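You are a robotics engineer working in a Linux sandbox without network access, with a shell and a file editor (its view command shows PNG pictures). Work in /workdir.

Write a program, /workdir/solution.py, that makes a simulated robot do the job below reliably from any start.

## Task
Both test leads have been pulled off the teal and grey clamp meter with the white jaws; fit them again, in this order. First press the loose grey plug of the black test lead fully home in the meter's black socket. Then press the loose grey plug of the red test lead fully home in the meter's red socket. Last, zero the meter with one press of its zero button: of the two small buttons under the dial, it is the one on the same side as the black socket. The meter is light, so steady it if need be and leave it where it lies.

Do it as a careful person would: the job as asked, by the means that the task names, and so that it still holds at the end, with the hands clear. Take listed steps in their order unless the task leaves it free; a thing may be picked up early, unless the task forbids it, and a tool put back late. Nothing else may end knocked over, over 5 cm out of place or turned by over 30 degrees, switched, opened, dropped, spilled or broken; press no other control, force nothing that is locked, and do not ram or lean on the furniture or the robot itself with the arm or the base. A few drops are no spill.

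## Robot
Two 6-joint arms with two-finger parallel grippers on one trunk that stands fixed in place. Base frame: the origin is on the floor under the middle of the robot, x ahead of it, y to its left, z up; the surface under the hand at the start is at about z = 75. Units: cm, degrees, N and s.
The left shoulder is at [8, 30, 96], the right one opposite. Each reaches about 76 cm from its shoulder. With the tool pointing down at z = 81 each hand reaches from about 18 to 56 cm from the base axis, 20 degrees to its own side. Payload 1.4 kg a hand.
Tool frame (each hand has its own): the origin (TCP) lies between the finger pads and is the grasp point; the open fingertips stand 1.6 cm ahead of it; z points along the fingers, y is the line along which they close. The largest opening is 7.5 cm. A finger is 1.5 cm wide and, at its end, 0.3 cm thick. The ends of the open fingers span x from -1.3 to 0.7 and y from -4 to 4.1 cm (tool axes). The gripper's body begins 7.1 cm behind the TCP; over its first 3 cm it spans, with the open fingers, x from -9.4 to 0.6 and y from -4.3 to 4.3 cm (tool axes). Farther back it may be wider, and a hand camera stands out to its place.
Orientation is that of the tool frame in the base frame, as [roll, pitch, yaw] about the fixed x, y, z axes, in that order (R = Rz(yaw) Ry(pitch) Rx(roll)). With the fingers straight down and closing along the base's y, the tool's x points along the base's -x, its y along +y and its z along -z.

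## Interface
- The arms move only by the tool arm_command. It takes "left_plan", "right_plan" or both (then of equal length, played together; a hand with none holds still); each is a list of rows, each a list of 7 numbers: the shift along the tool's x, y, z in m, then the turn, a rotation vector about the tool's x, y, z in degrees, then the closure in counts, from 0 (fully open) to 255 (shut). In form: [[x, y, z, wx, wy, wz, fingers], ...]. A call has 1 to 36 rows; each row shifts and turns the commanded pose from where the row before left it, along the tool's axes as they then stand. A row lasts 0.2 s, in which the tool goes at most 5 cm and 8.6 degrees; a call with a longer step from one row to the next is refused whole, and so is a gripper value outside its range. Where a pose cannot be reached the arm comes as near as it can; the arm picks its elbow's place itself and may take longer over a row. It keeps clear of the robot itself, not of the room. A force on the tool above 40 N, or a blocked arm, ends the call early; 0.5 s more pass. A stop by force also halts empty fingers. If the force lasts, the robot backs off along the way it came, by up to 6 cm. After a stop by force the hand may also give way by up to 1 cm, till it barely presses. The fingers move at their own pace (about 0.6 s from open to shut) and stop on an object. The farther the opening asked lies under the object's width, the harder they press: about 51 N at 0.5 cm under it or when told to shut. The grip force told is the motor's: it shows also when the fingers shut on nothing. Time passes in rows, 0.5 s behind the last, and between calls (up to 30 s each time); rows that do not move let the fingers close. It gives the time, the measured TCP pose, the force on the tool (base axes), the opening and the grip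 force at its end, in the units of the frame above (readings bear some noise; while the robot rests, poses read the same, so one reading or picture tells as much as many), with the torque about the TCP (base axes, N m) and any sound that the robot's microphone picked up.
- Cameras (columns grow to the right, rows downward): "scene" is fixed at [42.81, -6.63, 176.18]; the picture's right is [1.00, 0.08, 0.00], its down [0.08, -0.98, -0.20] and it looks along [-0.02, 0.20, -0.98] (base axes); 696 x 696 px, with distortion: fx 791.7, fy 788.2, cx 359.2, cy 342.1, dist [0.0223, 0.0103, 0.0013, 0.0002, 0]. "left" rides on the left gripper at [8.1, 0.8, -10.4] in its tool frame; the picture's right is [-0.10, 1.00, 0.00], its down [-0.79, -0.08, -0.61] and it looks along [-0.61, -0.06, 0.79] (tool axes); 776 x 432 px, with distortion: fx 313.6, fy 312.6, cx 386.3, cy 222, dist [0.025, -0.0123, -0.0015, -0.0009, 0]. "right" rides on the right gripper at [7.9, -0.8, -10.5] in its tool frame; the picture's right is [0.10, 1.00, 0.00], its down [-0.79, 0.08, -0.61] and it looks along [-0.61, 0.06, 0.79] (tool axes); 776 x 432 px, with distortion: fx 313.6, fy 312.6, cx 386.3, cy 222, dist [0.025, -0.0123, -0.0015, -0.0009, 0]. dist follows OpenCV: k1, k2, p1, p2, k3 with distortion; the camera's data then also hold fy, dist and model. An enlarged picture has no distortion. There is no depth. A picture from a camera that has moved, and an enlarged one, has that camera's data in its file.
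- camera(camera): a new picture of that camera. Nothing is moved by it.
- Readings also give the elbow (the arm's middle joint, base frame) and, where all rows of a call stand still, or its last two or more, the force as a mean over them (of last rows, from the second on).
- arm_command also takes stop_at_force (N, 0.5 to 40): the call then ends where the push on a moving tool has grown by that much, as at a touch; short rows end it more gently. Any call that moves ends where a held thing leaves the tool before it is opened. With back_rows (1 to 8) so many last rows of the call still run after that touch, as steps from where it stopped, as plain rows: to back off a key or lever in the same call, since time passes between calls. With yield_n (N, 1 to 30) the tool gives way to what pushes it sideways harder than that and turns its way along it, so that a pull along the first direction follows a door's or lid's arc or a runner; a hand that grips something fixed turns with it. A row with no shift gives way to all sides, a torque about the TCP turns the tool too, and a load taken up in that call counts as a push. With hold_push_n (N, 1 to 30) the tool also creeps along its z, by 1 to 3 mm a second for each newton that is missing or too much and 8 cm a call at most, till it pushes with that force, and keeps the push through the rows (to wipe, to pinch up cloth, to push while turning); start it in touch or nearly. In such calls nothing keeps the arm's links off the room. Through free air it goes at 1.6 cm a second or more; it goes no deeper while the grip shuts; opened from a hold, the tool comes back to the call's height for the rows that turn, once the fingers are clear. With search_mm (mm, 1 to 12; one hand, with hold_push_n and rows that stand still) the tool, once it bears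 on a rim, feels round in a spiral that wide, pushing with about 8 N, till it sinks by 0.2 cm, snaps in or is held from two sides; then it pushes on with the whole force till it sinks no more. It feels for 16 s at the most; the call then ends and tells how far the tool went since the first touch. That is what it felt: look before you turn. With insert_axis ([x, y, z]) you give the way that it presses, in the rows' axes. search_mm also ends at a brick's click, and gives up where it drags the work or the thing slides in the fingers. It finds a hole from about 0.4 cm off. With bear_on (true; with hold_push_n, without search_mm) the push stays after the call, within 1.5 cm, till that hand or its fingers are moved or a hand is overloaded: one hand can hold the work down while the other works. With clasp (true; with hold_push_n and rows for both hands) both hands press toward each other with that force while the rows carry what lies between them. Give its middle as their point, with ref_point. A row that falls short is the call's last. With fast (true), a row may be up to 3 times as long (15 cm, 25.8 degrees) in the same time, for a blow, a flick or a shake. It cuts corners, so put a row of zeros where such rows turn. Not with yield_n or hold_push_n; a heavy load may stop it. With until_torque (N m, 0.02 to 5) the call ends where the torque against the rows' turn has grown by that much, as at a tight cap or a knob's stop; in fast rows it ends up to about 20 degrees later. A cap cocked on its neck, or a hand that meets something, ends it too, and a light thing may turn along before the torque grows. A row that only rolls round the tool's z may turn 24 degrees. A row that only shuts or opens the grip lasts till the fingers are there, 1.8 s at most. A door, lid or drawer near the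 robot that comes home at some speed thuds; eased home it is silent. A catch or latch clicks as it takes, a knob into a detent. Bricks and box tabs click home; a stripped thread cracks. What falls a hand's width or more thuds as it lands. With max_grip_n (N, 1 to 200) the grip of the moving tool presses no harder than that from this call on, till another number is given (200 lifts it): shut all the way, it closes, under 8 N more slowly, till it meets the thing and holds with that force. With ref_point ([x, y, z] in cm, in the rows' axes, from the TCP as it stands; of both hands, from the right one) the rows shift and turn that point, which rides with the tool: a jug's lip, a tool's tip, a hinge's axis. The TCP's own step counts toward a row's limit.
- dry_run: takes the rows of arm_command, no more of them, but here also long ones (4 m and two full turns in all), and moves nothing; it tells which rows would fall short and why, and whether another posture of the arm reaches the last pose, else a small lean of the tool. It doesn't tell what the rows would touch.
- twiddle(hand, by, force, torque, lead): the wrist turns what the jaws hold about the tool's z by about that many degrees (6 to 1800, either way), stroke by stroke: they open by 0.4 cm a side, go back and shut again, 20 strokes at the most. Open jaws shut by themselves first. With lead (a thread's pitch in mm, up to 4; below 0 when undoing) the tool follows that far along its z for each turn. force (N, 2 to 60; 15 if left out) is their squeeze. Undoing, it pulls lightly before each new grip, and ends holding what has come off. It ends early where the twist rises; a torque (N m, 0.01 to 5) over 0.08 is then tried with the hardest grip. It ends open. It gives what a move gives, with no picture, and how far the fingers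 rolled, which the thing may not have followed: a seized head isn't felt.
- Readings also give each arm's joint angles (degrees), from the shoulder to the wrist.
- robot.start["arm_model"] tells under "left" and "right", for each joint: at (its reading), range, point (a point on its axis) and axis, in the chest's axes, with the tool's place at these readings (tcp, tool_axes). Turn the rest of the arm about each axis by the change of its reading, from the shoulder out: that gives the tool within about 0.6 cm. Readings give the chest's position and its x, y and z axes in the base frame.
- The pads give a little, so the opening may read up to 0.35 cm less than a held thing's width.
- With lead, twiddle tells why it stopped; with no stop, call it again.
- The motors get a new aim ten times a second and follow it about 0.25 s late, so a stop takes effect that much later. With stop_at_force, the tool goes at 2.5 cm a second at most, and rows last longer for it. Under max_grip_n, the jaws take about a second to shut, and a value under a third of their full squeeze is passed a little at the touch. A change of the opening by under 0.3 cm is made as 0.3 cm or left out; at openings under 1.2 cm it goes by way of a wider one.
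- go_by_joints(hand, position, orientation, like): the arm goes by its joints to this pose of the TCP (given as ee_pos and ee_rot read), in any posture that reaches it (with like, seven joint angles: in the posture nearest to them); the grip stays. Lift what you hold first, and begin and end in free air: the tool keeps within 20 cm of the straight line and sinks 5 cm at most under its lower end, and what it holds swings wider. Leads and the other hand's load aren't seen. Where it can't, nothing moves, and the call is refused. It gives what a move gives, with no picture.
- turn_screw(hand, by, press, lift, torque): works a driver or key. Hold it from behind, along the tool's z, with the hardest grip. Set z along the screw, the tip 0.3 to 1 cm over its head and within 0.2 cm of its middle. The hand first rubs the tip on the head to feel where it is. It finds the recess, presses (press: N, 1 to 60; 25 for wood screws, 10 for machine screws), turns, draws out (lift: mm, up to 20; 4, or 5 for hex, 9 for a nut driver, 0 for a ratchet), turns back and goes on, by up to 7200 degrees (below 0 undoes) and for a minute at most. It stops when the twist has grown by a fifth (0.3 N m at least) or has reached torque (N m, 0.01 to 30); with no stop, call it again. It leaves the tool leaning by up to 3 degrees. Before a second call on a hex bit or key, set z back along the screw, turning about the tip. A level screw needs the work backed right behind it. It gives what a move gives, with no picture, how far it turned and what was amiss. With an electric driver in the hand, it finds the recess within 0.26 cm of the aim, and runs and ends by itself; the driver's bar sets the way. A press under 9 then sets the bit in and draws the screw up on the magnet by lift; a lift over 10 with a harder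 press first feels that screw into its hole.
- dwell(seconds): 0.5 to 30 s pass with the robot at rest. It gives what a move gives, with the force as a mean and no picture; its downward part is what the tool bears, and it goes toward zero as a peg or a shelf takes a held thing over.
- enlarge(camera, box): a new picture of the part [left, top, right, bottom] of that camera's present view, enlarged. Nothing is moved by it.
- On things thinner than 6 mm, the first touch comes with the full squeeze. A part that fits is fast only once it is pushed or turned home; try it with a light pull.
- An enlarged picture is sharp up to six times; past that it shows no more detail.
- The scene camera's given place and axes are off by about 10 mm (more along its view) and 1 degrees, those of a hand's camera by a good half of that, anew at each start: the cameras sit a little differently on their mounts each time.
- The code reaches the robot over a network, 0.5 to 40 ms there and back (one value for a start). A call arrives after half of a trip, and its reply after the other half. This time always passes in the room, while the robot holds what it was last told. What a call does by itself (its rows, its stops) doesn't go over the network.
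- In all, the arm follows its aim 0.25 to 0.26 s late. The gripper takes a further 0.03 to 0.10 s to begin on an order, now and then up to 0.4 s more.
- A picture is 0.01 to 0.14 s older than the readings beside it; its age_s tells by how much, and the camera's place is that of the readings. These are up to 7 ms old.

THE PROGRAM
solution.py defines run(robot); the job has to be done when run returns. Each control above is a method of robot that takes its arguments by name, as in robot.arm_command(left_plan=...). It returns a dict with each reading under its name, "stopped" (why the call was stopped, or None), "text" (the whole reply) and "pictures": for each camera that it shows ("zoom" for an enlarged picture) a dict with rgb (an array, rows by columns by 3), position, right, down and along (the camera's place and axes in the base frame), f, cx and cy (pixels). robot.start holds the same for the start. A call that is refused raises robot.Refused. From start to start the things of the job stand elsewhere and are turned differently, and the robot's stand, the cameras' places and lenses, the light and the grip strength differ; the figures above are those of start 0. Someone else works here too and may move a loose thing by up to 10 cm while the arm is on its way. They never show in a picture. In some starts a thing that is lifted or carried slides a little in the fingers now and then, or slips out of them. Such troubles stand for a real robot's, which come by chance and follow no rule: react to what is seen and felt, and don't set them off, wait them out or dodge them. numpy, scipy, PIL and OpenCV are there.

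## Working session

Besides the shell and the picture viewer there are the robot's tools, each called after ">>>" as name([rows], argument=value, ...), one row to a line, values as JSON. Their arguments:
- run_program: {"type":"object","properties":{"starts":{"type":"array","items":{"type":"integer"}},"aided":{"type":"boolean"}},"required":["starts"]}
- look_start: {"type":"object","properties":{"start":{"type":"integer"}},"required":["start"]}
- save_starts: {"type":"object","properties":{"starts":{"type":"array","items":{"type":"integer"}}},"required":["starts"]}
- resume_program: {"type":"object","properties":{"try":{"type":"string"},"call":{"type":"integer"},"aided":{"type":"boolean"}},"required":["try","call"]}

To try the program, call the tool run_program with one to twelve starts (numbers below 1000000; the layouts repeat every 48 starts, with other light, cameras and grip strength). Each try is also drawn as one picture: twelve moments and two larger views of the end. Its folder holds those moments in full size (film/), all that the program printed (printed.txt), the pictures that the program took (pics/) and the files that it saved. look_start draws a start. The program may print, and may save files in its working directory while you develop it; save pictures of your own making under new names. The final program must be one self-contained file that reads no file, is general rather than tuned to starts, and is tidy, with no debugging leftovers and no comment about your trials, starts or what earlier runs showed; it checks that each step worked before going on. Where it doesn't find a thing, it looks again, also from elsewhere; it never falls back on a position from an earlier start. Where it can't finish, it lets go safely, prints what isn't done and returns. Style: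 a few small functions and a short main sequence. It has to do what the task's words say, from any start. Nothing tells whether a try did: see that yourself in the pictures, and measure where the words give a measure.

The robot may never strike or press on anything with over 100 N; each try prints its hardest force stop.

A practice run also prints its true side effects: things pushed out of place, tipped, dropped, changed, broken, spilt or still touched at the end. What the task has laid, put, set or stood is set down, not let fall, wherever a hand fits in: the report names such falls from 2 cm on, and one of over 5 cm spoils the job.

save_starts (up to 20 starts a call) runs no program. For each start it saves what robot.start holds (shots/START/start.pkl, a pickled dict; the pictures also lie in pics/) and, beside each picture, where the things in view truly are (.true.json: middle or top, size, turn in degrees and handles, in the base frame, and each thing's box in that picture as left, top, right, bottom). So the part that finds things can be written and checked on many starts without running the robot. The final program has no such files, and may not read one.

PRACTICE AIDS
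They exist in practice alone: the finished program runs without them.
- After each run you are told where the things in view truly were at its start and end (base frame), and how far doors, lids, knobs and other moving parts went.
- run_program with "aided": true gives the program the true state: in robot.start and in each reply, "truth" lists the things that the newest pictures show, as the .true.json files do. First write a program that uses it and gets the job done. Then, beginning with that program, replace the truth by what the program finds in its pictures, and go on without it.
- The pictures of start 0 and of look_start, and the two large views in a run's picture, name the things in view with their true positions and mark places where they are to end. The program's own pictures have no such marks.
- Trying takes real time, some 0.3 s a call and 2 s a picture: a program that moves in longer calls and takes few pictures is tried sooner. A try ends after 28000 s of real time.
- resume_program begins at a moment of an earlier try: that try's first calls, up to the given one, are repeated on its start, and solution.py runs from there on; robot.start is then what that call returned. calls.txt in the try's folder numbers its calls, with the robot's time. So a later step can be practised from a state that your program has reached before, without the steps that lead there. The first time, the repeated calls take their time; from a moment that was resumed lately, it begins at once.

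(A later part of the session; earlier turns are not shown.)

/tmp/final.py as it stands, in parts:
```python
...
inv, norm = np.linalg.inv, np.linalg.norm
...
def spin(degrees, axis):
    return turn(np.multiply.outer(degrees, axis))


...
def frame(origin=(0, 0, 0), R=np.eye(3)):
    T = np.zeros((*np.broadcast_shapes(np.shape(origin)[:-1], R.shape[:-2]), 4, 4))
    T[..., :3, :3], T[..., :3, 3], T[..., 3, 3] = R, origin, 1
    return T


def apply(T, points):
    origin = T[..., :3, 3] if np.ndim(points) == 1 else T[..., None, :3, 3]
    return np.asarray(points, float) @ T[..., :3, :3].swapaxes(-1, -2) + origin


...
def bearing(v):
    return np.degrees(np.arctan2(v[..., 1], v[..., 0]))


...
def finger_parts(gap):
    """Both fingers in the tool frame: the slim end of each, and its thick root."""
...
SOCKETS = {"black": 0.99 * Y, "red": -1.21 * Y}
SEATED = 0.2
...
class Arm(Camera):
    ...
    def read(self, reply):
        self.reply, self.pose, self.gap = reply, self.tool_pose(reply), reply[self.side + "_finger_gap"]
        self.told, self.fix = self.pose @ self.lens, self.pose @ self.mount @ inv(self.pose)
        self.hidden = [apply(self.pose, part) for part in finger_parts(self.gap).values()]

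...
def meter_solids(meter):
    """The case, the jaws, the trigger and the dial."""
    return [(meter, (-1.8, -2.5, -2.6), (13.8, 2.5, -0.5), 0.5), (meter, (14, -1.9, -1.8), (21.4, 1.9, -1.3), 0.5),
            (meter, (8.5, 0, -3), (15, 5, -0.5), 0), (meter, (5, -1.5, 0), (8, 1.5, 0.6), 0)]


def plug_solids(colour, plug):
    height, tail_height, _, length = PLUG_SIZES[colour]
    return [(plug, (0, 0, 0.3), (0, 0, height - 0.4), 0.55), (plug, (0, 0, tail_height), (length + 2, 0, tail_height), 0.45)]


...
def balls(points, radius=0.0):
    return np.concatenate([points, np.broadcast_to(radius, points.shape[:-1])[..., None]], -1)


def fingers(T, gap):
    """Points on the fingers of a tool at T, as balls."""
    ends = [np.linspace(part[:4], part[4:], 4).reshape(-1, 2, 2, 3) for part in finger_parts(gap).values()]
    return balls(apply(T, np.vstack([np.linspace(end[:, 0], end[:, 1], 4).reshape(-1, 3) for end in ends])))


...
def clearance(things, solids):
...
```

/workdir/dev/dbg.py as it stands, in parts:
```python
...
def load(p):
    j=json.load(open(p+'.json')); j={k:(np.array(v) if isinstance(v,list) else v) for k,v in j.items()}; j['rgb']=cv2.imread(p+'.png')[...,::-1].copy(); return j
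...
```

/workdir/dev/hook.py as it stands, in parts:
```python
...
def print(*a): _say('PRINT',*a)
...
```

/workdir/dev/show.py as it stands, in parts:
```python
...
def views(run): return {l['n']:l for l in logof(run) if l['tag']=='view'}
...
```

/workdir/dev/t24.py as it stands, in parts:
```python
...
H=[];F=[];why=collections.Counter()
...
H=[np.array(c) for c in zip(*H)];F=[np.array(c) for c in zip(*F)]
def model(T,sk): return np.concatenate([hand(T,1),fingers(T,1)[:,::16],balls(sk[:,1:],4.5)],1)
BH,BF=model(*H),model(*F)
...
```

```bash
cd /workdir; awk '$1>=128 && $1<=168' runs/015_start7/log.txt | grep -v '  text' | sed 's/  */ /g' | cut -c1-150
```

```text
128 201.9 fit right red [49.57 1.6 82.62] z[-0.04 0.17 0.98] h-143 0.79 59 moved [-0.04 -0. 0.08] 1
128 201.9 CARRY yaw -66 h38 t19 r-9
128 201.9 settle [-0.27 -0.17 -2.38] 4.9
129 205.7 move r 9 [49.09 1.28 80.88] h34 t16 r-7 lag [-0.1 0.29 0.92] F [ 1.4 0.8 -0.5] gap 0.99 lee13
130 205.7 fit right red [49.31 1.14 79.02] z[0.04 0.19 0.98] h-148 0.92 70 moved [-0.03 0.01 0.01] 0
131 205.7 fit right meter [50.44 1.58 78.48] z[-0.01 0.17 0.99] h-81 0.68 173 moved [-0.04 0.32 0.07] 1
132 205.7 fit right meter [50.42 1.56 78.49] z[0.01 0.18 0.98] h-81 0.73 232 moved [-0.06 0.29 0.08] 0
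132 205.7 settle [-0.06 0.54 1.28] 1.6
133 209.1 move r 7 [49. 1.69 81.83] h34 t17 r-8 lag [-0.13 0.4 1.25] F [-0.6 -0.6 -2.3] gap 0.99 lee14
134 209.1 fit right red [49.25 1.53 79.98] z[0.02 0.18 0.98] h-147 0.74 55 moved [ 0. -0.03 0.01] 0
134 209.1 fit right red [49.25 1.53 79.98] z[0.02 0.18 0.98] h-147 0.74 54 moved [ 0.01 -0.03 0.01] 0
135 209.1 fit right meter [50.41 1.54 78.5 ] z[0.01 0.17 0.98] h-81 0.69 197 moved [-0.02 -0.01 0.01] 0
136 209.1 fit right meter [50.41 1.55 78.5 ] z[0.01 0.17 0.98] h-81 0.75 270 moved [-0.01 -0. 0.01] 0
136 209.1 nudge [-0.03 -0.02 -0.6 ]
137 211.8 move r 3 [49.08 1.82 81.75] h34 t18 r-8 lag [-0.24 0.25 0.72] F [ 5.5 4.7 -0.7] gap 0.99 lee14
138 211.8 fit right red [49.4 1.66 79.86] z[0.01 0.18 0.98] h-147 0.76 56 moved [ 0.06 -0.02 -0.04] 0
139 211.8 fit right meter [50.4 1.53 78.48] z[0.01 0.18 0.98] h-81 0.70 200 moved [-0.01 -0.02 -0.02] 0
140 211.8 fit right meter [50.4 1.52 78.49] z[0.01 0.18 0.98] h-81 0.75 272 moved [-0.01 -0.03 -0.01] 0
140 211.8 nudge [-0.19 -0.17 -0.49]
141 214.6 move r 3 [48.8 1.56 80.91] h34 t17 r-8 lag [-0.15 0.35 1.05] F [ 4.8 2.5 -0.1] gap 0.99 lee16
142 214.6 fit right red [49.06 1.4 79.07] z[0.02 0.18 0.98] h-147 0.93 70 moved [-0.05 0.02 0.05] 0
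143 214.6 fit right meter [50.51 1.72 78.48] z[-0. 0.17 0.99] h-82 0.67 170 moved [ 0.11 0.2 -0.01] 1
144 214.6 fit right meter [50.48 1.7 78.49] z[0.01 0.17 0.98] h-81 0.74 236 moved [0.09 0.18 0. ] 1
144 214.6 nudge [ 0.23 0.22 -0.04]
145 217.1 move r 2 [48.81 1.63 80.92] h34 t18 r-8 lag [0.06 0.48 1. ] F [ 4.2 3.7 -0.3] gap 0.99 lee16
146 217.1 fit right red [49.07 1.49 79.09] z[0.01 0.18 0.98] h-148 0.96 72 moved [-0.01 0. 0.01] 0
147 217.1 fit right meter [50.52 1.76 78.48] z[-0. 0.17 0.99] h-82 0.69 172 moved [ 0.04 0.05 -0.01] 1
148 217.1 fit right meter [50.48 1.74 78.5 ] z[0.01 0.17 0.98] h-81 0.74 237 moved [-0. 0.03 0.01] 0
148 217.1 nudge [ 0.22 0.16 -0.03]
149 220.0 move r 2 [49.19 1.99 81.18] h33 t19 r-7 lag [-0.12 0.27 0.71] F [ 9.8 7.9 -0.6] gap 0.99 lee16
150 220.0 fit right red [49.5 1.87 79.31] z[-0. 0.16 0.99] h-148 0.90 68 moved [ 0.02 -0.01 -0.04] 0
151 220.0 fit right meter [50.51 1.75 78.5 ] z[-0. 0.17 0.99] h-82 0.69 185 moved [ 0.03 0.01 -0. ] 1
152 220.0 fit right meter [50.47 1.73 78.5 ] z[0.02 0.17 0.99] h-81 0.75 254 moved [-0.01 -0.01 -0. ] 0
152 220.0 nudge [-0.21 -0.17 0.03]
153 222.3 move r 2 [49.01 1.82 80.99] h33 t19 r-7 lag [-0.14 0.28 0.92] F [ 6.4 4.2 -0.8] gap 0.99 lee17
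154 222.3 fit right red [49.33 1.72 79.13] z[-0. 0.16 0.99] h-148 0.97 71 moved [0.01 0.03 0. ] 0
155 222.3 fit right meter [50.55 1.78 78.48] z[-0. 0.17 0.99] h-82 0.67 175 moved [ 0.07 0.06 -0.02] 1
156 222.3 fit right meter [50.5 1.76 78.49] z[0.01 0.17 0.98] h-81 0.75 245 moved [ 0.03 0.04 -0.01] 0
156 222.3 nudge [-0.02 -0.18 -0.88]
157 225.6 move r 5 [49.02 1.71 80.52] h33 t19 r-8 lag [-0.18 0.21 0.49] F [6.7 4.5 0. ] gap 0.99 lee19
158 225.6 fit right red [49.33 1.61 78.67] z[-0.01 0.17 0.99] h-148 0.93 71 moved [-0.03 -0.01 0.01] 0
159 225.6 fit right meter [50.58 1.78 78.43] z[-0. 0.17 0.99] h-82 0.70 166 moved [ 0.08 0.02 -0.06] 1
160 228.4 move r 10 [49.03 1.56 80.29] h33 t19 r-8 lag [-2.44 -1.21 -3.38] F [-3.6 -2.9 6.9] gap 0.99 lee19
161 230.4 move r 7 [48.86 1.64 80.2 ] h33 t19 r-7 lag [-4.23 -2.41 -5.74] F [-3.4 -2.7 13.5] gap 0.99 lee20
162 231.9 move r 5 [48.82 1.55 80.13] h33 t18 r-7 lag [-5.56 -3.12 -7.19] F [-2.6 -2.4 16.7] gap 0.99 lee20
163 233.4 move r 5 [48.72 1.5 80.02] h33 t18 r-7 lag [-6.86 -3.89 -8.48] F [-1.2 -0.2 21.4] gap 0.99 lee20
164 234.9 move r 5 [48.51 1.41 79.74] h33 t18 r-7 lag [-8.08 -4.65 -9.51] F [-1.9 -0.8 25.2] gap 0.99 lee19
165 238.4 move r 15 [49.24 1.61 80.65] h32 t20 r-8 lag [-0.22 0.1 -0.13] F [-10.5 -9.5 0.7] gap 0.99 lee18
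165 238.4 PRESS False
166 239.8 move r 4 [49.17 1.49 81.6 ] h33 t19 r-8 lag [-0.15 0.22 0.72] F [-6.8 -6.1 -0.1] gap 0.99 lee17
166 239.8 settle [-0.09 0.52 0.48] 0.5
167 241.9 move r 8 [49.26 2.08 83.1 ] h33 t20 r-7 lag [-0.34 0.14 -0.3 ] F [0.6 0.7 1.5] gap 0.99 lee15
168 241.9 fit right red [49.61 2.01 81.23] z[-0. 0.16 0.99] h-148 0.82 59 moved [ 0.04 0. -0.02] 1
```

```bash
cd /workdir; cat dev/show.py | head -30; python3 dev/show.py 015_start7 158 159
```

```text
exec(open('/workdir/dev/dbg.py').read())
def getview(l):
    p=dict(l['pic']); p['rgb']=cv2.imdecode(p['rgb'],1)
    v=View(p,l['cast'],l['fix']); v.hidden=list(l['hidden']); v.raw=p['rgb']
    return v
def logof(run): return pickle.load(open(glob.glob(f'/workdir/runs/{run}/log.pkl')[0],'rb'))
def views(run): return {l['n']:l for l in logof(run) if l['tag']=='view'}
def picture(l,marks=True):
    v=getview(l); im=np.ascontiguousarray(v.raw[...,::-1])
    if marks:
        for kind,pose,*_ in l['fits']:
            draw(v,pose,meter_model if kind=='meter' else finger_model(l['gap']) if kind=='finger' else plug_model(kind),im)
        for h in v.hidden: cv2.polylines(im,[np.round(h).astype(np.int32)],True,(255,200,0),1)
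    return im
if __name__=='__main__' and len(sys.argv)>1:
    raw='-r' in sys.argv; args=[a for a in sys.argv[1:] if a!='-r']; ims=[]; labs=[]
    for a in args:
        if not a.isdigit(): run=a; V=views(a); continue
        n=min(V,key=lambda k:abs(k-int(a))); ims.append(picture(V[n],not raw)); labs.append(f'{run} {n}')
    c=2 if len(ims)<=4 else 3
    sheet(ims,c,776 if c==2 else 600,'a',labs)
```

View /workdir/viz/a.png

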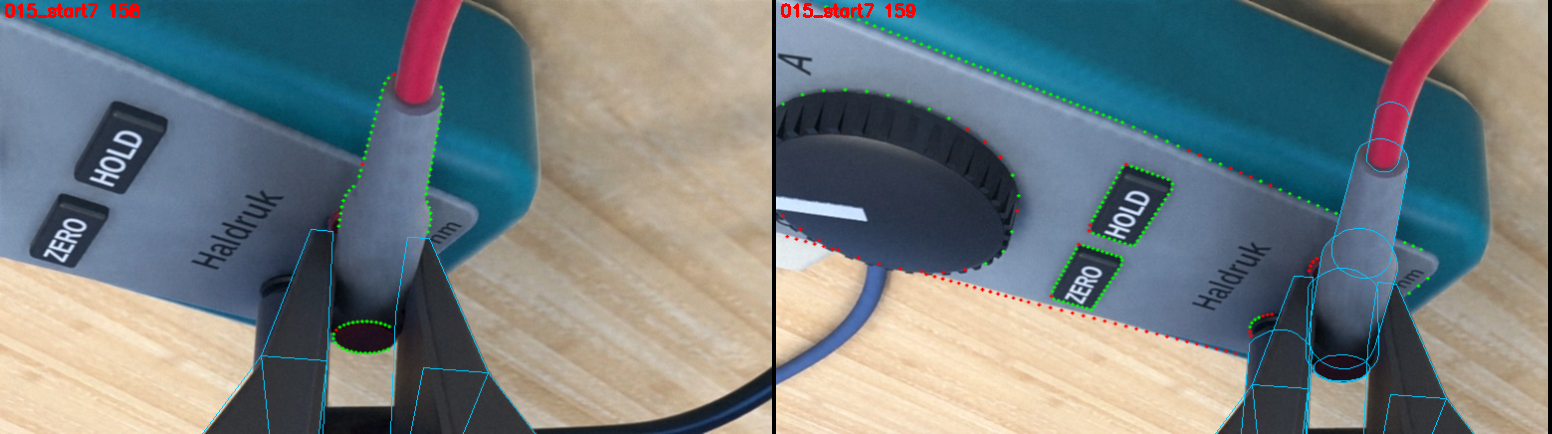

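```bash
cd /workdir; cat > dev/t25.py <<'EOF'
exec(open('/workdir/dev/show.py').read().split("if __name__")[0])
V=views('015_start7')
def rel(n1,n2):
    P=V[n1]['fits'][-1][1]; M=V[n2]['fits'][-1][1]; return inv(M)@P, inv(M)@V[n2]['pose']
b,_=rel(53,54); print('black',b[:3,3],bearing(b[:3,0]))
for n in (158,):
    r,T=rel(n,n+1); print('red',r[:3,3],bearing(r[:3,0]),r[:3,2],'tool',T[:3,3],T[:3,:3])
    seat=frame(SOCKETS['black']+SEATED*Z,spin(bearing(b[:3,0]),Z))
    f=fingers(T,1.0); print(clearance(f,plug_solids('black',seat)), clearance(fingers(T,1.7),plug_solids('black',seat)),clearance(f,meter_solids(np.eye(4))))
    dense=np.vstack([np.einsum('nk,kd->nd',np.random.dirichlet(np.ones(8)*0.3,20000),p) for p in finger_parts(1.0).values()])
    print('dense',clearance(balls(apply(T,dense)),plug_solids('black',seat)))
EOF
python3 dev/t25.py; awk '$1>=50 && $1<=57' runs/015_start7/log.txt | grep -v '  text' | sed 's/  */ /g' | cut -c1-150; python3 -c "
import json,glob;print(str(json.load(open(glob.glob('/workdir/shots/7/pics/*scene.true.json')[0])))[:900])"
```

```text
 50 57.5 move l 5 [51.73 2.51 80.97] h-51 t19 r-7 lag [ 0.08 -0.07 -0.93] F [-3.1 2.1 1.9] gap 0.99 lee13
 51 57.5 fit left black [51.77 2.05 78.58] z[0.01 0.17 0.99] h131 0.77 48 moved [ 0.05 -0.03 -0.02] 1
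 52 57.5 fit left meter [50.78 1.87 78.29] z[0.01 0.16 0.99] h-85 0.82 208 moved [ 0.01 -0.03 -0.01] 0
 53 59.8 move l 7 [51.63 2.64 80.79] h-51 t18 r-7 lag [-1.72 1.41 -3.33] F [ 1.9 -1.4 8.7] gap 0.99 lee14
 54 61.7 move l 7 [51.54 2.71 80.66] h-51 t18 r-6 lag [-3.15 2.57 -5.64] F [ 1.5 -0.8 14. ] gap 0.99 lee14
 55 63.2 HEARD snap
 55 63.2 move l 5 [51.49 2.71 80.53] h-51 t18 r-6 lag [-4.16 3.42 -7.04] F [-3.9 2. 17.1] gap 0.99 lee15
 56 65.8 move l 10 [51.71 2.55 80.85] h-51 t19 r-7 lag [ 0.02 -0.04 0.12] F [-9.9 4.5 -2.2] gap 0.99 lee13
 56 65.8 PRESS True
 56 65.8 INSERT True
 57 66.9 move l 3 [51.77 2.53 80.7 ] h-51 t19 r-6 lag [-0.04 -0.02 0.27] F [ 3.7 -1. 0.6] gap 1.77 lee13
{'time_s': 0.0, 'things': [{'name': 'black meter plug', 'centre': [38.4, -0.1, 76.4], 'size': [3.6, 2.2, 2.9], 'yaw': -151.0, 'tilt': 4, 'foot_top_z': [74.8, 77.9], 'box': [343, 331, 357, 359]}, {'name': 'clamp meter', 'centre': [52.0, -8.5, 78.7], 'size': [6.0, 24.1, 3.1], 'yaw': -172.0, 'tilt': 10, 'foot_top_z': [75.0, 82.4], 'box': [367, 244, 540, 324]}, {'name': 'red meter plug', 'centre': [29.9, -8.3, 75.5], 'size': [4.3, 2.8, 1.6], 'yaw': 96.0, 'tilt': 85, 'foot_top_z': [73.1, 77.9], 'box': [351, 422, 389, 443]}, {'name': 'meter zero button', 'centre': [52.1, -1.7, 79.1], 'handles': [[52.1, -1.7, 79.3]], 'moves': 'slides', 'axis': [0.03, -0.18, -0.98], 'now': -0.0, 'shut_open': [0.0, 0.1], 'box': [408, 258, 417, 271]}, {'name': 'needle post six', 'centre': [39.5, -35.5, 78.7], 'handles': [[39.5, -35.5, 80.0]], 'moves': 'turns', 'axis': [0.0, 0.0, 1.0], 'pivot': [39.5, -35.5, 77.2],Traceback (most recent call last):
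  File "/workdir/dev/t25.py", line 5, in <module>
    b,_=rel(53,54); print('black',b[:3,3],bearing(b[:3,0]))
        ~~~^^^^^^^
  File "/workdir/dev/t25.py", line 4, in rel
    P=V[n1]['fits'][-1][1]; M=V[n2]['fits'][-1][1]; return inv(M)@P, inv(M)@V[n2]['pose']
      ~^^^^
KeyError: 53
```

```bash
cd /workdir; sed -i 's/rel(53,54)/rel(51,52)/' dev/t25.py; python3 dev/t25.py
```

```text
black [-0.04  1.    0.33] -144.9701991647665
red [ 0.02 -1.26  0.21] -65.82577849083351 [-0.   -0.01  1.  ] tool [ 0.19 -1.59  2.06] [[ 0.38 -0.91 -0.18]
 [-0.83 -0.42  0.38]
 [-0.42  0.01 -0.91]]
0.32833220286642256 0.29702229574648825 0.44603035916910927
dense 0.14069579839298557
```

```bash
cd /workdir; awk '$1>=194 && $1<=216' runs/015_start13/log.txt | grep -v '  text' | sed 's/  */ /g' | cut -c1-140; python3 dev/show.py 015_start13 196 207 150 185
```

```text
194 260.5 fit scene meter [50.8 7.73 78.69] z[-0. 0.01 1. ] h93 0.71 337 moved [-0.5 -2.5 0.48] 2
194 260.5 SURVEY [50.95 7.95 78.1 ] z[-0. 0.01 1. ] h93 ['black', 'red'] False
194 260.5 BEGIN zero_meter
195 266.2 move l 19 [49.63 12.04 85.94] h-96 t30 r1 lag [ 0.02 -0.45 -0.13] F [ 1.9 -0.2 1.2] gap 0.0 lee25
196 266.2 fit left meter [51.59 10.18 78.47] z[-0.03 0.03 1. ] h92 0.63 188 moved [0.64 2.22 0.37] 2
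197 273.9 move l 22 [49.89 13.89 85.56] h52 t29 r-2 lag [ 0.12 -0.11 0.49] F [ 4.2 -2.6 1.2] gap 0.0 lee31
198 273.9 fit left meter [51.4 9.91 78.5 ] z[-0.03 0.02 1. ] h93 0.71 266 moved [-0.19 -0.27 0.03] 1
198 273.9 settle [ 0.03 -0.53 -1.9 ] 1.2
199 276.1 move l 7 [50.14 13.16 84.78] h53 t32 r-3 lag [-0.1 0.06 -0.64] F [-1.1 -0.4 2.2] gap 0.0 lee32
200 276.1 fit left meter [51.41 10.06 78.43] z[-0.03 0.02 1. ] h93 0.67 235 moved [ 0. 0.16 -0.07] 0
201 276.1 fit left meter [51.41 10.06 78.43] z[-0.03 0.02 1. ] h93 0.74 258 moved [ 0.01 0.15 -0.08] 0
201 276.1 nudge [-0.28 0.33 -1.21]
202 280.0 move l 4 [49.86 13.39 83.45] h53 t32 r-3 lag [-0.11 0.17 -0.53] F [ 1.1 -1.6 1.7] gap 0.0 lee34
203 280.0 fit left meter [51.4 10.14 78.44] z[-0.03 0.02 1. ] h93 0.65 212 moved [-0.02 0.08 0.01] 0
204 280.0 fit left meter [51.4 10.14 78.43] z[-0.03 0.02 1. ] h93 0.73 257 moved [-0.01 0.08 0.01] 0
204 280.0 nudge [ 0.07 0.13 -2.57]
205 284.2 move l 7 [49.89 13.57 80.94] h53 t32 r-3 lag [-0.13 0.14 -0.61] F [-0.5 -1. 1.2] gap 0.0 lee36
206 284.2 fit left meter [51.32 10.14 78.41] z[-0.03 0.01 1. ] h93 0.58 176 moved [-0.08 -0. -0.02] 0
207 284.2 fit left meter [51.35 10.16 78.4 ] z[-0.03 0.01 1. ] h93 0.70 236 moved [-0.06 0.02 -0.04] 0
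207 284.2 nudge [ 0. -0.05 -1.19]
208 288.5 move l 6 [49.88 13.61 80.32] h53 t31 r-3 lag [-0.12 0.06 -1.19] F [-1.1 0.3 4. ] gap 0.0 lee36
208 288.5 nudge [ 0.02 -0.08 -0.57]
209 289.6 move l 3 [49.86 13.56 80.27] h53 t31 r-3 lag [-0.07 0.03 -1.71] F [-1.4 0.8 7.7] gap 0.0 lee36
210 290.8 move l 3 [49.8 13.5 80.31] h52 t31 r-3 lag [-0.91 0.2 -1.18] F [0.5 0.2 3.4] gap 0.0 lee36
211 291.9 move l 3 [49.8 13.51 80.25] h52 t31 r-3 lag [-1.58 0.29 -1.85] F [ 3.4 -2.9 6.7] gap 0.0 lee36
212 293.0 move l 3 [49.78 13.52 80.16] h52 t31 r-4 lag [-2.23 0.39 -2.47] F [ 3.9 -2.7 8.4] gap 0.0 lee36
213 294.2 move l 3 [49.67 13.49 80.1 ] h52 t31 r-3 lag [-2.81 0.53 -3.1 ] F [-1.6 0.9 9.2] gap 0.0 lee36
214 295.7 move l 5 [49.84 13.58 80.4 ] h53 t31 r-4 lag [ 0.02 -0.02 -0.13] F [-2.6 0.6 1.4] gap 0.0 lee36
214 295.7 PRESS False
214 295.7 PRINT Starting this step again: the zero button does not click.
215 297.2 move l 5 [49.35 13.82 84.39] h53 t31 r-2 lag [ 0.35 -0.18 0.88] F [ 1.5 -1.4 -1.8] gap 0.0 lee34
216 300.4 move l 13 [25.16 45.09 93.82] h35 t15 r0 lag [-0.16 -0.09 0.18] F [3.2 1.1 1.1] gap 0.0 lee20
216 300.4 LATE
```

View /workdir/viz/a.png

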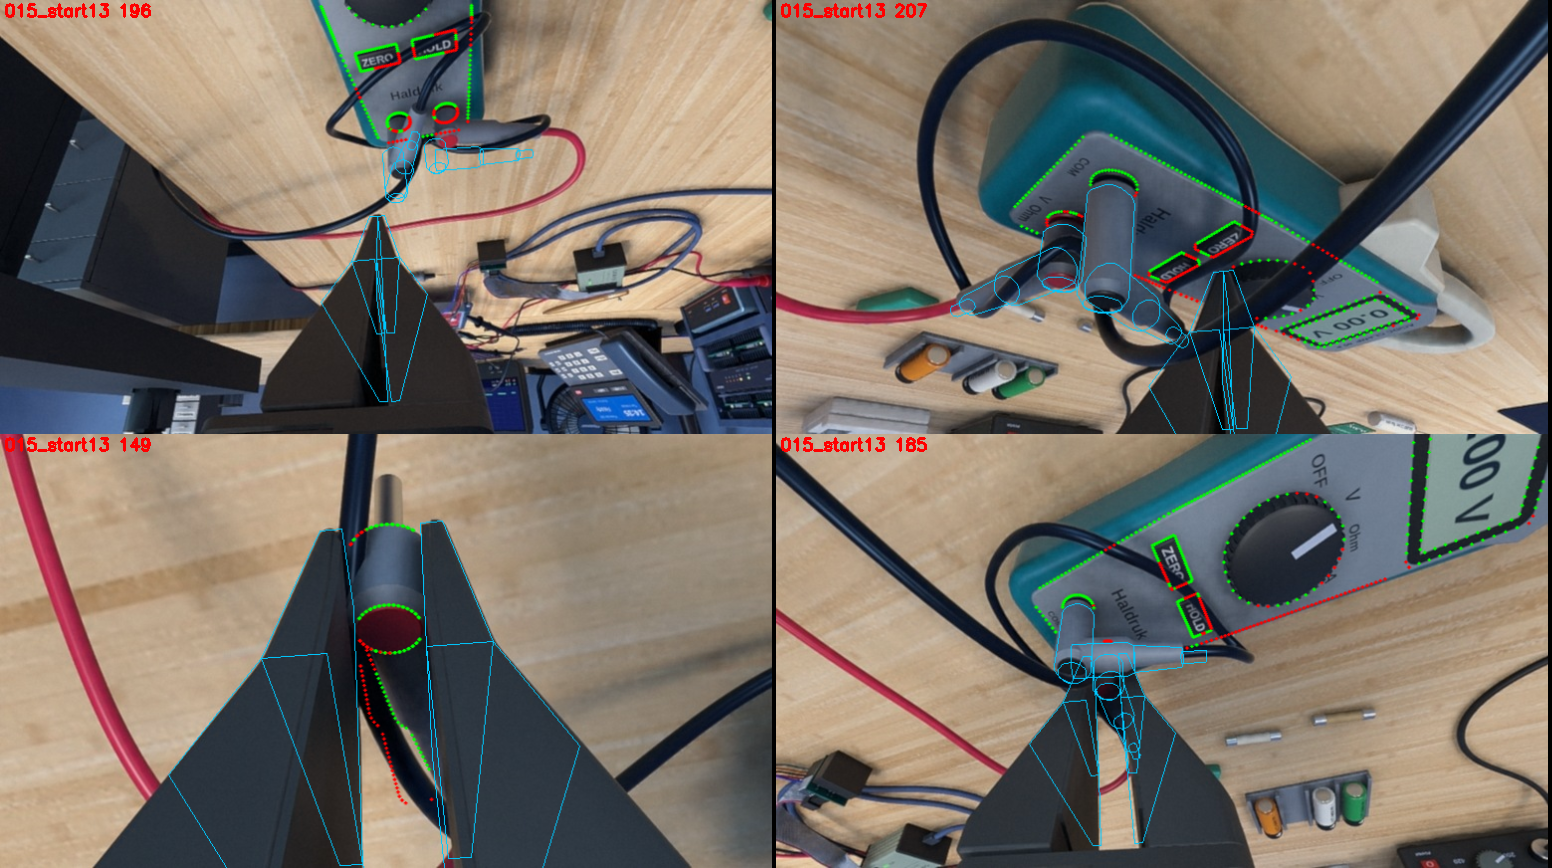

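```bash
cd /workdir; python3 - <<'EOF' 2>&1 | tail -32
src=open('/workdir/dev/t24.py').read()
exec(src[:src.index('def model')])
def dist(p,S):
    T,sk=S; s=p[4:].reshape(-1,4)
    B=np.concatenate([balls(apply(T,s[:,:3]),s[:,3]),balls(sk[:,2:],p[2]),balls(sk[:,1:2],p[3])],1)
    return clearance(B,[(np.eye(4),(-50,-60,0),(p[0],60,p[1]),0)])
def res(p): return np.r_[np.maximum(dist(p,H)+0.1,0),np.minimum(dist(p,F)-0.1,0),0.02*(p-p0)]
for p0 in (np.r_[17,88,4.5,4.5, 8.4,0,-11,2.2, -4.4,0,-11,5, 0,0,-1,2],np.r_[17,88,4.5,4.5, 8.4,0,-11,2.2, -4.4,4,-9,3, -4.4,-4,-9,3, 0,3,-1,2, 0,-3,-1,2],np.r_[15,90,4.5,4.5, 8.4,0,-11,2.2, -4.4,0,-11,7, 0,0,-1,4]):
    r=least_squares(res,p0); print(r.cost,r.x[:4],r.x[4:].reshape(-1,4).round(1).tolist()); print(np.percentile(dist(r.x,H),[0,5,25,50,75,95,99,100]),np.percentile(dist(r.x,F),[0,1,5,25,50,75,100]))
d=dist(r.x,H); k=np.argsort(-d)[:8]
for i in k: print(d[i].round(1),H[0][i][:3,3],H[0][i][:3,2],H[0][i][:3,0],H[1][i][1:].ravel())
EOF
```

```text
the arm would meet the other arm [ 19.99 -21.71  89.27] [-85.27  50.81  44.4   56.6   48.74 -86.12] 20.6
the arm would meet the other arm [ 19.46 -20.81  89.29] [-83.43  43.83  54.93  52.16  11.43 100.36] 12.6
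the arm would meet the other arm [ 19.09 -28.83  92.64] [-81.77  38.31  70.65  -1.2   10.84  18.68] 36.4
Counter({'ok': 423, "the arm would meet the robot's body": 174, 'the arm would meet the other arm': 3})
125.0104465219391 [24.85 97.48 -6.34 -2.89] [[9.3, -0.2, -13.8, -8.7], [-4.2, -0.5, -9.2, -2.8], [0.5, 1.3, 0.5, -6.5]]
[-3.06 -2.14 -1.11 -0.4   0.45  1.66  4.19  4.9 ] [-4.33 -1.5  -0.73  0.56  2.13  5.37 14.34]
96.17029500243643 [16.61 90.46  0.71  4.5 ] [[9.4, -0.1, -15.0, -1.0], [-7.1, 0.7, -11.0, 4.2], [-2.9, -0.7, -9.5, 4.4], [1.9, 4.7, 0.1, -0.5], [-0.8, -6.2, 1.8, -1.7]]
[-2.73 -1.98 -1.15 -0.56  0.26  1.85  3.48  5.39] [-2.73 -1.32 -0.66  0.69  2.34  5.89 14.45]
129.1121709165637 [22.03 94.93 -3.66 -0.22] [[9.3, -0.2, -14.1, -6.0], [-4.4, -0.5, -9.7, 0.0], [0.7, 0.9, 0.2, -3.6]]
[-3.37 -2.12 -1.09 -0.39  0.53  1.61  4.04  5.08] [-4.35 -1.72 -0.83  0.57  2.09  5.48 14.04]
5.1 [ 24.3  -20.64  89.1 ] [ 0.37  0.29 -0.88] [-0.89 -0.13 -0.43] [ 18.79 -25.95 112.28  21.97 -24.94 105.69]
4.6 [ 17.27 -13.54  96.86] [ 0.8   0.3  -0.52] [-0.32 -0.51 -0.79] [  5.49 -19.62 115.66   5.33 -16.31 109.06]
3.8 [ 19.5  -27.16  95.18] [ 0.55 -0.   -0.83] [-0.56  0.74 -0.37] [  8.6  -30.15 116.9   12.69 -30.38 110.74]
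3.6 [ 22.72 -28.57  83.34] [ 0.11  0.45 -0.89] [-0.93  0.35  0.07] [ 25.59 -37.83 105.25  25.06 -37.62  97.88]
3.5 [ 20.84 -29.32  94.48] [ 0.41  0.03 -0.91] [0.19 0.97 0.12] [ 10.83 -32.76 116.1   13.1  -34.06 109.19]
3.4 [ 26.33 -22.85  90.52] [ 0.78  0.01 -0.63] [-0.61 -0.24 -0.76] [ 11.94 -25.22 109.61  15.97 -21.98 104.33]
3.2 [ 22.44 -23.57  89.93] [ 0.48 -0.38 -0.79] [-0.81 -0.53 -0.24] [ 17.95 -14.84 111.56  17.94 -14.85 104.17]
2.4 [19.47 26.55 94.12] [ 0.31 -0.12 -0.94] [-0.29 -0.96  0.02] [ 13.55  32.14 116.89  15.51  32.7  109.79]
```

```bash
cd /workdir; python3 - <<'EOF' 2>&1 | tail -8
src=open('/workdir/dev/t24.py').read()
exec(src[:src.index('def model')])
def dist(p,S):
    T,sk=S; s=p[4:].reshape(-1,4)
    B=balls(apply(T,s[:,:3]*[1,0,1]),s[:,3]); B[...,1]=abs(B[...,1])
    return clearance(B,[(np.eye(4),(-50,-60,0),(p[0],60,p[1]),0),(np.eye(4),(6,30,0),(6,30,p[2]),p[3])])
def res(p): return np.r_[np.maximum(dist(p,H)+0.1,0),np.minimum(dist(p,F)-0.1,0),0.05*(p-p0)]
for p0 in (np.r_[17,88,98,7, 8.4,0,-12,2.2, -4.4,0,-10,6, 0,0,-1,2],np.r_[16,90,104,9, 8.4,0,-13,1, -5,0,-10,6, 0,0,0,3]):
    r=least_squares(res,p0); print(r.cost,r.x[:4],r.x[4:].reshape(-1,4).round(1).tolist()); print(np.percentile(dist(r.x,H),[0,5,25,50,75,95,99,100]),np.percentile(dist(r.x,F),[0,1,5,25,50,75,100]))
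EOF
grep -v '  text' runs/015_start7/log.txt | awk '$1>=75 && $1<=83' | sed 's/  */ /g' | cut -c1-170;  grep -v '  text' runs/015_start2/log.txt | awk '$1>=137 && $1<=169' | sed 's/  */ /g' | cut -c1-140
```

```text
the arm would meet the other arm [ 19.99 -21.71  89.27] [-85.27  50.81  44.4   56.6   48.74 -86.12] 20.6
the arm would meet the other arm [ 19.46 -20.81  89.29] [-83.43  43.83  54.93  52.16  11.43 100.36] 12.6
the arm would meet the other arm [ 19.09 -28.83  92.64] [-81.77  38.31  70.65  -1.2   10.84  18.68] 36.4
Counter({'ok': 423, "the arm would meet the robot's body": 174, 'the arm would meet the other arm': 3})
20.300399141084274 [17.88 86.21 95.76  7.99] [[7.8, -0.0, -11.0, 0.8], [-3.9, -0.0, -6.4, 5.2], [-1.6, -0.0, -1.1, 2.6]]
[-2.31 -1.62 -0.86 -0.3   0.15  0.61  0.88  1.63] [-1.66 -0.86 -0.29  0.9   2.87  5.99 15.09]
20.48972735229462 [18.34 86.61 95.87  8.48] [[7.9, 0.0, -10.9, 0.3], [-3.9, 0.0, -6.3, 4.7], [-1.5, 0.0, -0.8, 1.9]]
[-2.42 -1.65 -0.87 -0.3   0.13  0.61  0.9   1.65] [-1.59 -0.92 -0.27  0.9   2.89  5.94 15.01]
 75 106.6 move r 3 [29.16 -6.93 76.96] h95 t-14 r0 lag [ 0.06 -0.11 -0.39] F [0.5 0.2 1.5] gap 0.57 lee34
 75 106.6 TAKEN 0.57
 76 107.7 move r 3 [28.95 -6.13 79.29] h95 t-14 r1 lag [0.18 0.28 0.48] F [ 1.9 2.3 -2.6] gap 0.57 lee27
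 77 107.7 fit right red [30.38 -9.34 78.16] z[-0.99 -0.08 0.08] h95 0.82 80 moved [ 0.09 0.1 -0.02] 7
 78 109.2 move r 4 [28.78 -4.53 83.7 ] h95 t-15 r0 lag [0.22 0.35 0.55] F [-0.7 -2.5 -2.4] gap 0.57 lee17
 78 109.2 BEGIN hand_over
 79 109.2 REHEARSE True every row is in reach
 80 111.6 move r 8 [29.63 -9.58 91.55] h81 t14 r9 lag [0.03 0.04 0.18] F [ 3. 2.4 -1.3] gap 0.57 lee23
 81 111.6 fit right red [ 29.86 -12.06 88.85] z[-0.95 0.1 0.29] h77 0.92 85 moved [-0.1 0.01 -0.01] 8
 82 117.2 STOPPED stopped in row 25 (left hand): the force on the tool passed its limit at 40 N (the readings are from after the stop) (hand on the other arm); the comman
 82 117.2 PRINT Starting this step again: the left arm has stopped, as stopped in row 25 (left hand): the force on the tool passed its limit at 40 N (the readings are fro
 83 122.2 move l 22 [25.62 45.05 93.39] h34 t14 r0 lag [-0.62 -0.05 0.61] F [2.3 1. 1.3] gap 2.19 lee20
 83 122.2 BEGIN lay_down
137 163.1 move r 3 [31.35 2.87 77.57] h23 t7 r12 lag [-0.44 -0.16 -0.87] F [-0.3 -3.1 2. ] gap 0.49 lee43
137 163.1 TAKEN 0.49
138 164.3 move r 3 [31.94 3.03 79.67] h22 t5 r11 lag [0.08 0.14 0.23] F [ 1.2 1.6 -2. ] gap 0.49 lee39
139 164.3 fit right black [30.16 0.03 78.07] z[-0.36 0.91 0.23] h24 0.42 47 moved [-0.1 -0.05 0.07] 6
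139 164.3 fit right black [30.02 0. 77.98] z[-0.35 0.91 0.23] h22 0.91 105 moved [-0.24 -0.07 -0.02] 4
140 166.6 move r 4 [33.42 3.47 83.66] h22 t5 r10 lag [0.15 0.34 0.72] F [-5.4 -3.7 -2.6] gap 0.49 lee28
140 166.6 BEGIN hand_over
141 166.6 REHEARSE True every row is in reach
142 169.7 move r 11 [ 40.29 -12.29 90.32] h-27 t-9 r39 lag [0.25 0.23 0.47] F [ 4.3 1.1 -2.3] gap 0.49 lee40
143 169.7 fit right black [ 36.69 -12.34 88.78] z[0.39 0.67 0.63] h-16 0.78 90 moved [-0.05 -0.08 0.22] 2
144 173.8 move l 17 [40.15 -4.78 95.61] h2 t5 r-46 lag [ 0.12 -0.4 -0.02] F [-4.7 2.9 -0.5] gap 2.26 lee39
145 173.8 fit left black [ 36.43 -12.25 87.98] z[0.4 0.68 0.61] h-13 0.91 164 moved [-0.26 0.1 -0.81] 6
145 173.8 settle [-2.28 -4.12 -4.47] 6.1
146 177.9 move l 10 [38.14 -9.24 91.81] h9 t-1 r-46 lag [-0.14 -0.07 -0.67] F [-0.1 -0.2 1.2] gap 2.26 lee41
147 177.9 fit left black [ 36.64 -12. 87.93] z[0.37 0.68 0.63] h-22 0.97 87 moved [ 0.2 0.25 -0.05] 16
147 177.9 settle [-0.13 0.7 -0.81] 15.0
148 180.6 move l 9 [37.92 -8.63 90.93] h-12 t11 r-50 lag [-0.12 0.03 -0.57] F [1.6 0.7 1.6] gap 2.26 lee47
149 180.6 fit left black [ 37.01 -12.7 87.46] z[0.47 0.64 0.61] h-20 0.57 71 moved [ 0.37 -0.71 -0.47] 12
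150 180.6 fit left black [ 36.65 -12.12 87.79] z[0.38 0.69 0.62] h-16 0.89 105 moved [ 0.01 -0.12 -0.14] 10
150 180.6 settle [ 0.09 -0.05 -0.03] 9.9
151 184.8 move l 8 [38.03 -8.65 91.03] h2 t4 r-47 lag [-0.13 0. -0.71] F [-0.1 0.8 1.7] gap 2.26 lee45
152 184.8 fit left black [ 36.74 -12.23 87.75] z[0.4 0.68 0.62] h-16 0.84 86 moved [ 0.08 -0.11 -0.04] 2
152 184.8 nudge [ 0.13 -0.17 -0.16]
153 186.0 move l 2 [37.99 -8.69 90.62] h2 t4 r-47 lag [ 0.03 -0.13 -0.47] F [-1.9 1.5 0.8] gap 2.26 lee45
154 186.0 fit left black [34.43 -9.45 89.79] z[0.84 0.35 0.41] h-42 0.54 41 moved [-2.3 2.78 2.04] 35
155 186.0 fit left black [ 36.49 -11.9 88.06] z[0.34 0.7 0.63] h-9 0.71 72 moved [-0.25 0.32 0.3 ] 6
155 186.0 settle [-0.27 0.22 0.59] 6.9
156 190.3 move l 8 [37.94 -8.61 91.51] h11 t2 r-45 lag [-0.26 0.02 -0.75] F [ 0.2 -0.2 0.6] gap 2.26 lee46
157 190.3 fit left black [ 36.6 -12.14 87.86] z[0.37 0.69 0.62] h-5 0.82 98 moved [ 0.11 -0.23 -0.2 ] 8
157 190.3 settle [-0.07 -0.15 -0.45] 8.8
158 192.9 move l 8 [37.82 -8.74 90.92] h20 t-5 r-40 lag [-0.14 -0.04 -0.59] F [-1.5 0.8 1.6] gap 2.26 lee41
159 192.9 fit left black [ 36.64 -12.19 87.95] z[0.38 0.68 0.62] h-2 0.81 85 moved [ 0.04 -0.05 0.09] 5
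159 192.9 nudge [ 0.14 -0.24 0.17]
160 194.1 move l 2 [37.75 -8.89 90.9 ] h20 t-5 r-40 lag [ 0.07 -0.12 -0.42] F [-0.9 1.8 1.5] gap 2.26 lee41
161 194.1 fit left black [ 36.54 -12.39 87.84] z[0.39 0.68 0.62] h-6 0.65 71 moved [-0.1 -0.2 -0.11] 5
162 194.1 fit left black [ 36.39 -12.33 87.95] z[0.57 0.63 0.52] h-17 0.83 78 moved [-0.25 -0.14 0. ] 14
162 194.1 settle [ 0.64 -0.2 -0. ] 12.9
163 198.2 move l 9 [38.87 -9.33 91.05] h17 t-13 r-40 lag [-0.09 0.06 -0.72] F [-0.1 1.2 0.4] gap 2.26 lee31
164 198.2 fit left black [ 36.7 -12.13 88.3 ] z[0.39 0.68 0.62] h18 0.88 82 moved [0.32 0.2 0.35] 29
164 198.2 settle [-0.39 0.36 0.4 ] 29.3
165 201.2 move l 11 [38.27 -8.88 91.44] h41 t-17 r-22 lag [-0.14 -0.03 -0.53] F [1.2 0.1 1. ] gap 2.26 lee32
166 201.2 fit left black [ 36.69 -12.24 88.26] z[0.37 0.68 0.63] h9 0.93 96 moved [-0.01 -0.11 -0.04] 10
166 201.2 settle [-0.14 -0.16 0.13] 9.7
167 203.5 move l 8 [38.05 -9.11 91.85] h34 t-11 r-29 lag [-0.1 0.04 -0.79] F [0.3 0.4 1.9] gap 2.26 lee35
168 203.5 fit left black [ 36.61 -12.2 88.17] z[0.37 0.68 0.63] h-12 0.98 101 moved [-0.08 0.04 -0.09] 26
168 203.5 PRINT Starting this step again: the hand does not come to its place.
169 205.2 move l 5 [39.7 -5.66 93.08] h34 t-12 r-27 lag [ 0.12 -0.01 1.13] F [-0.6 -0.7 -2.6] gap 2.26 lee33
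```

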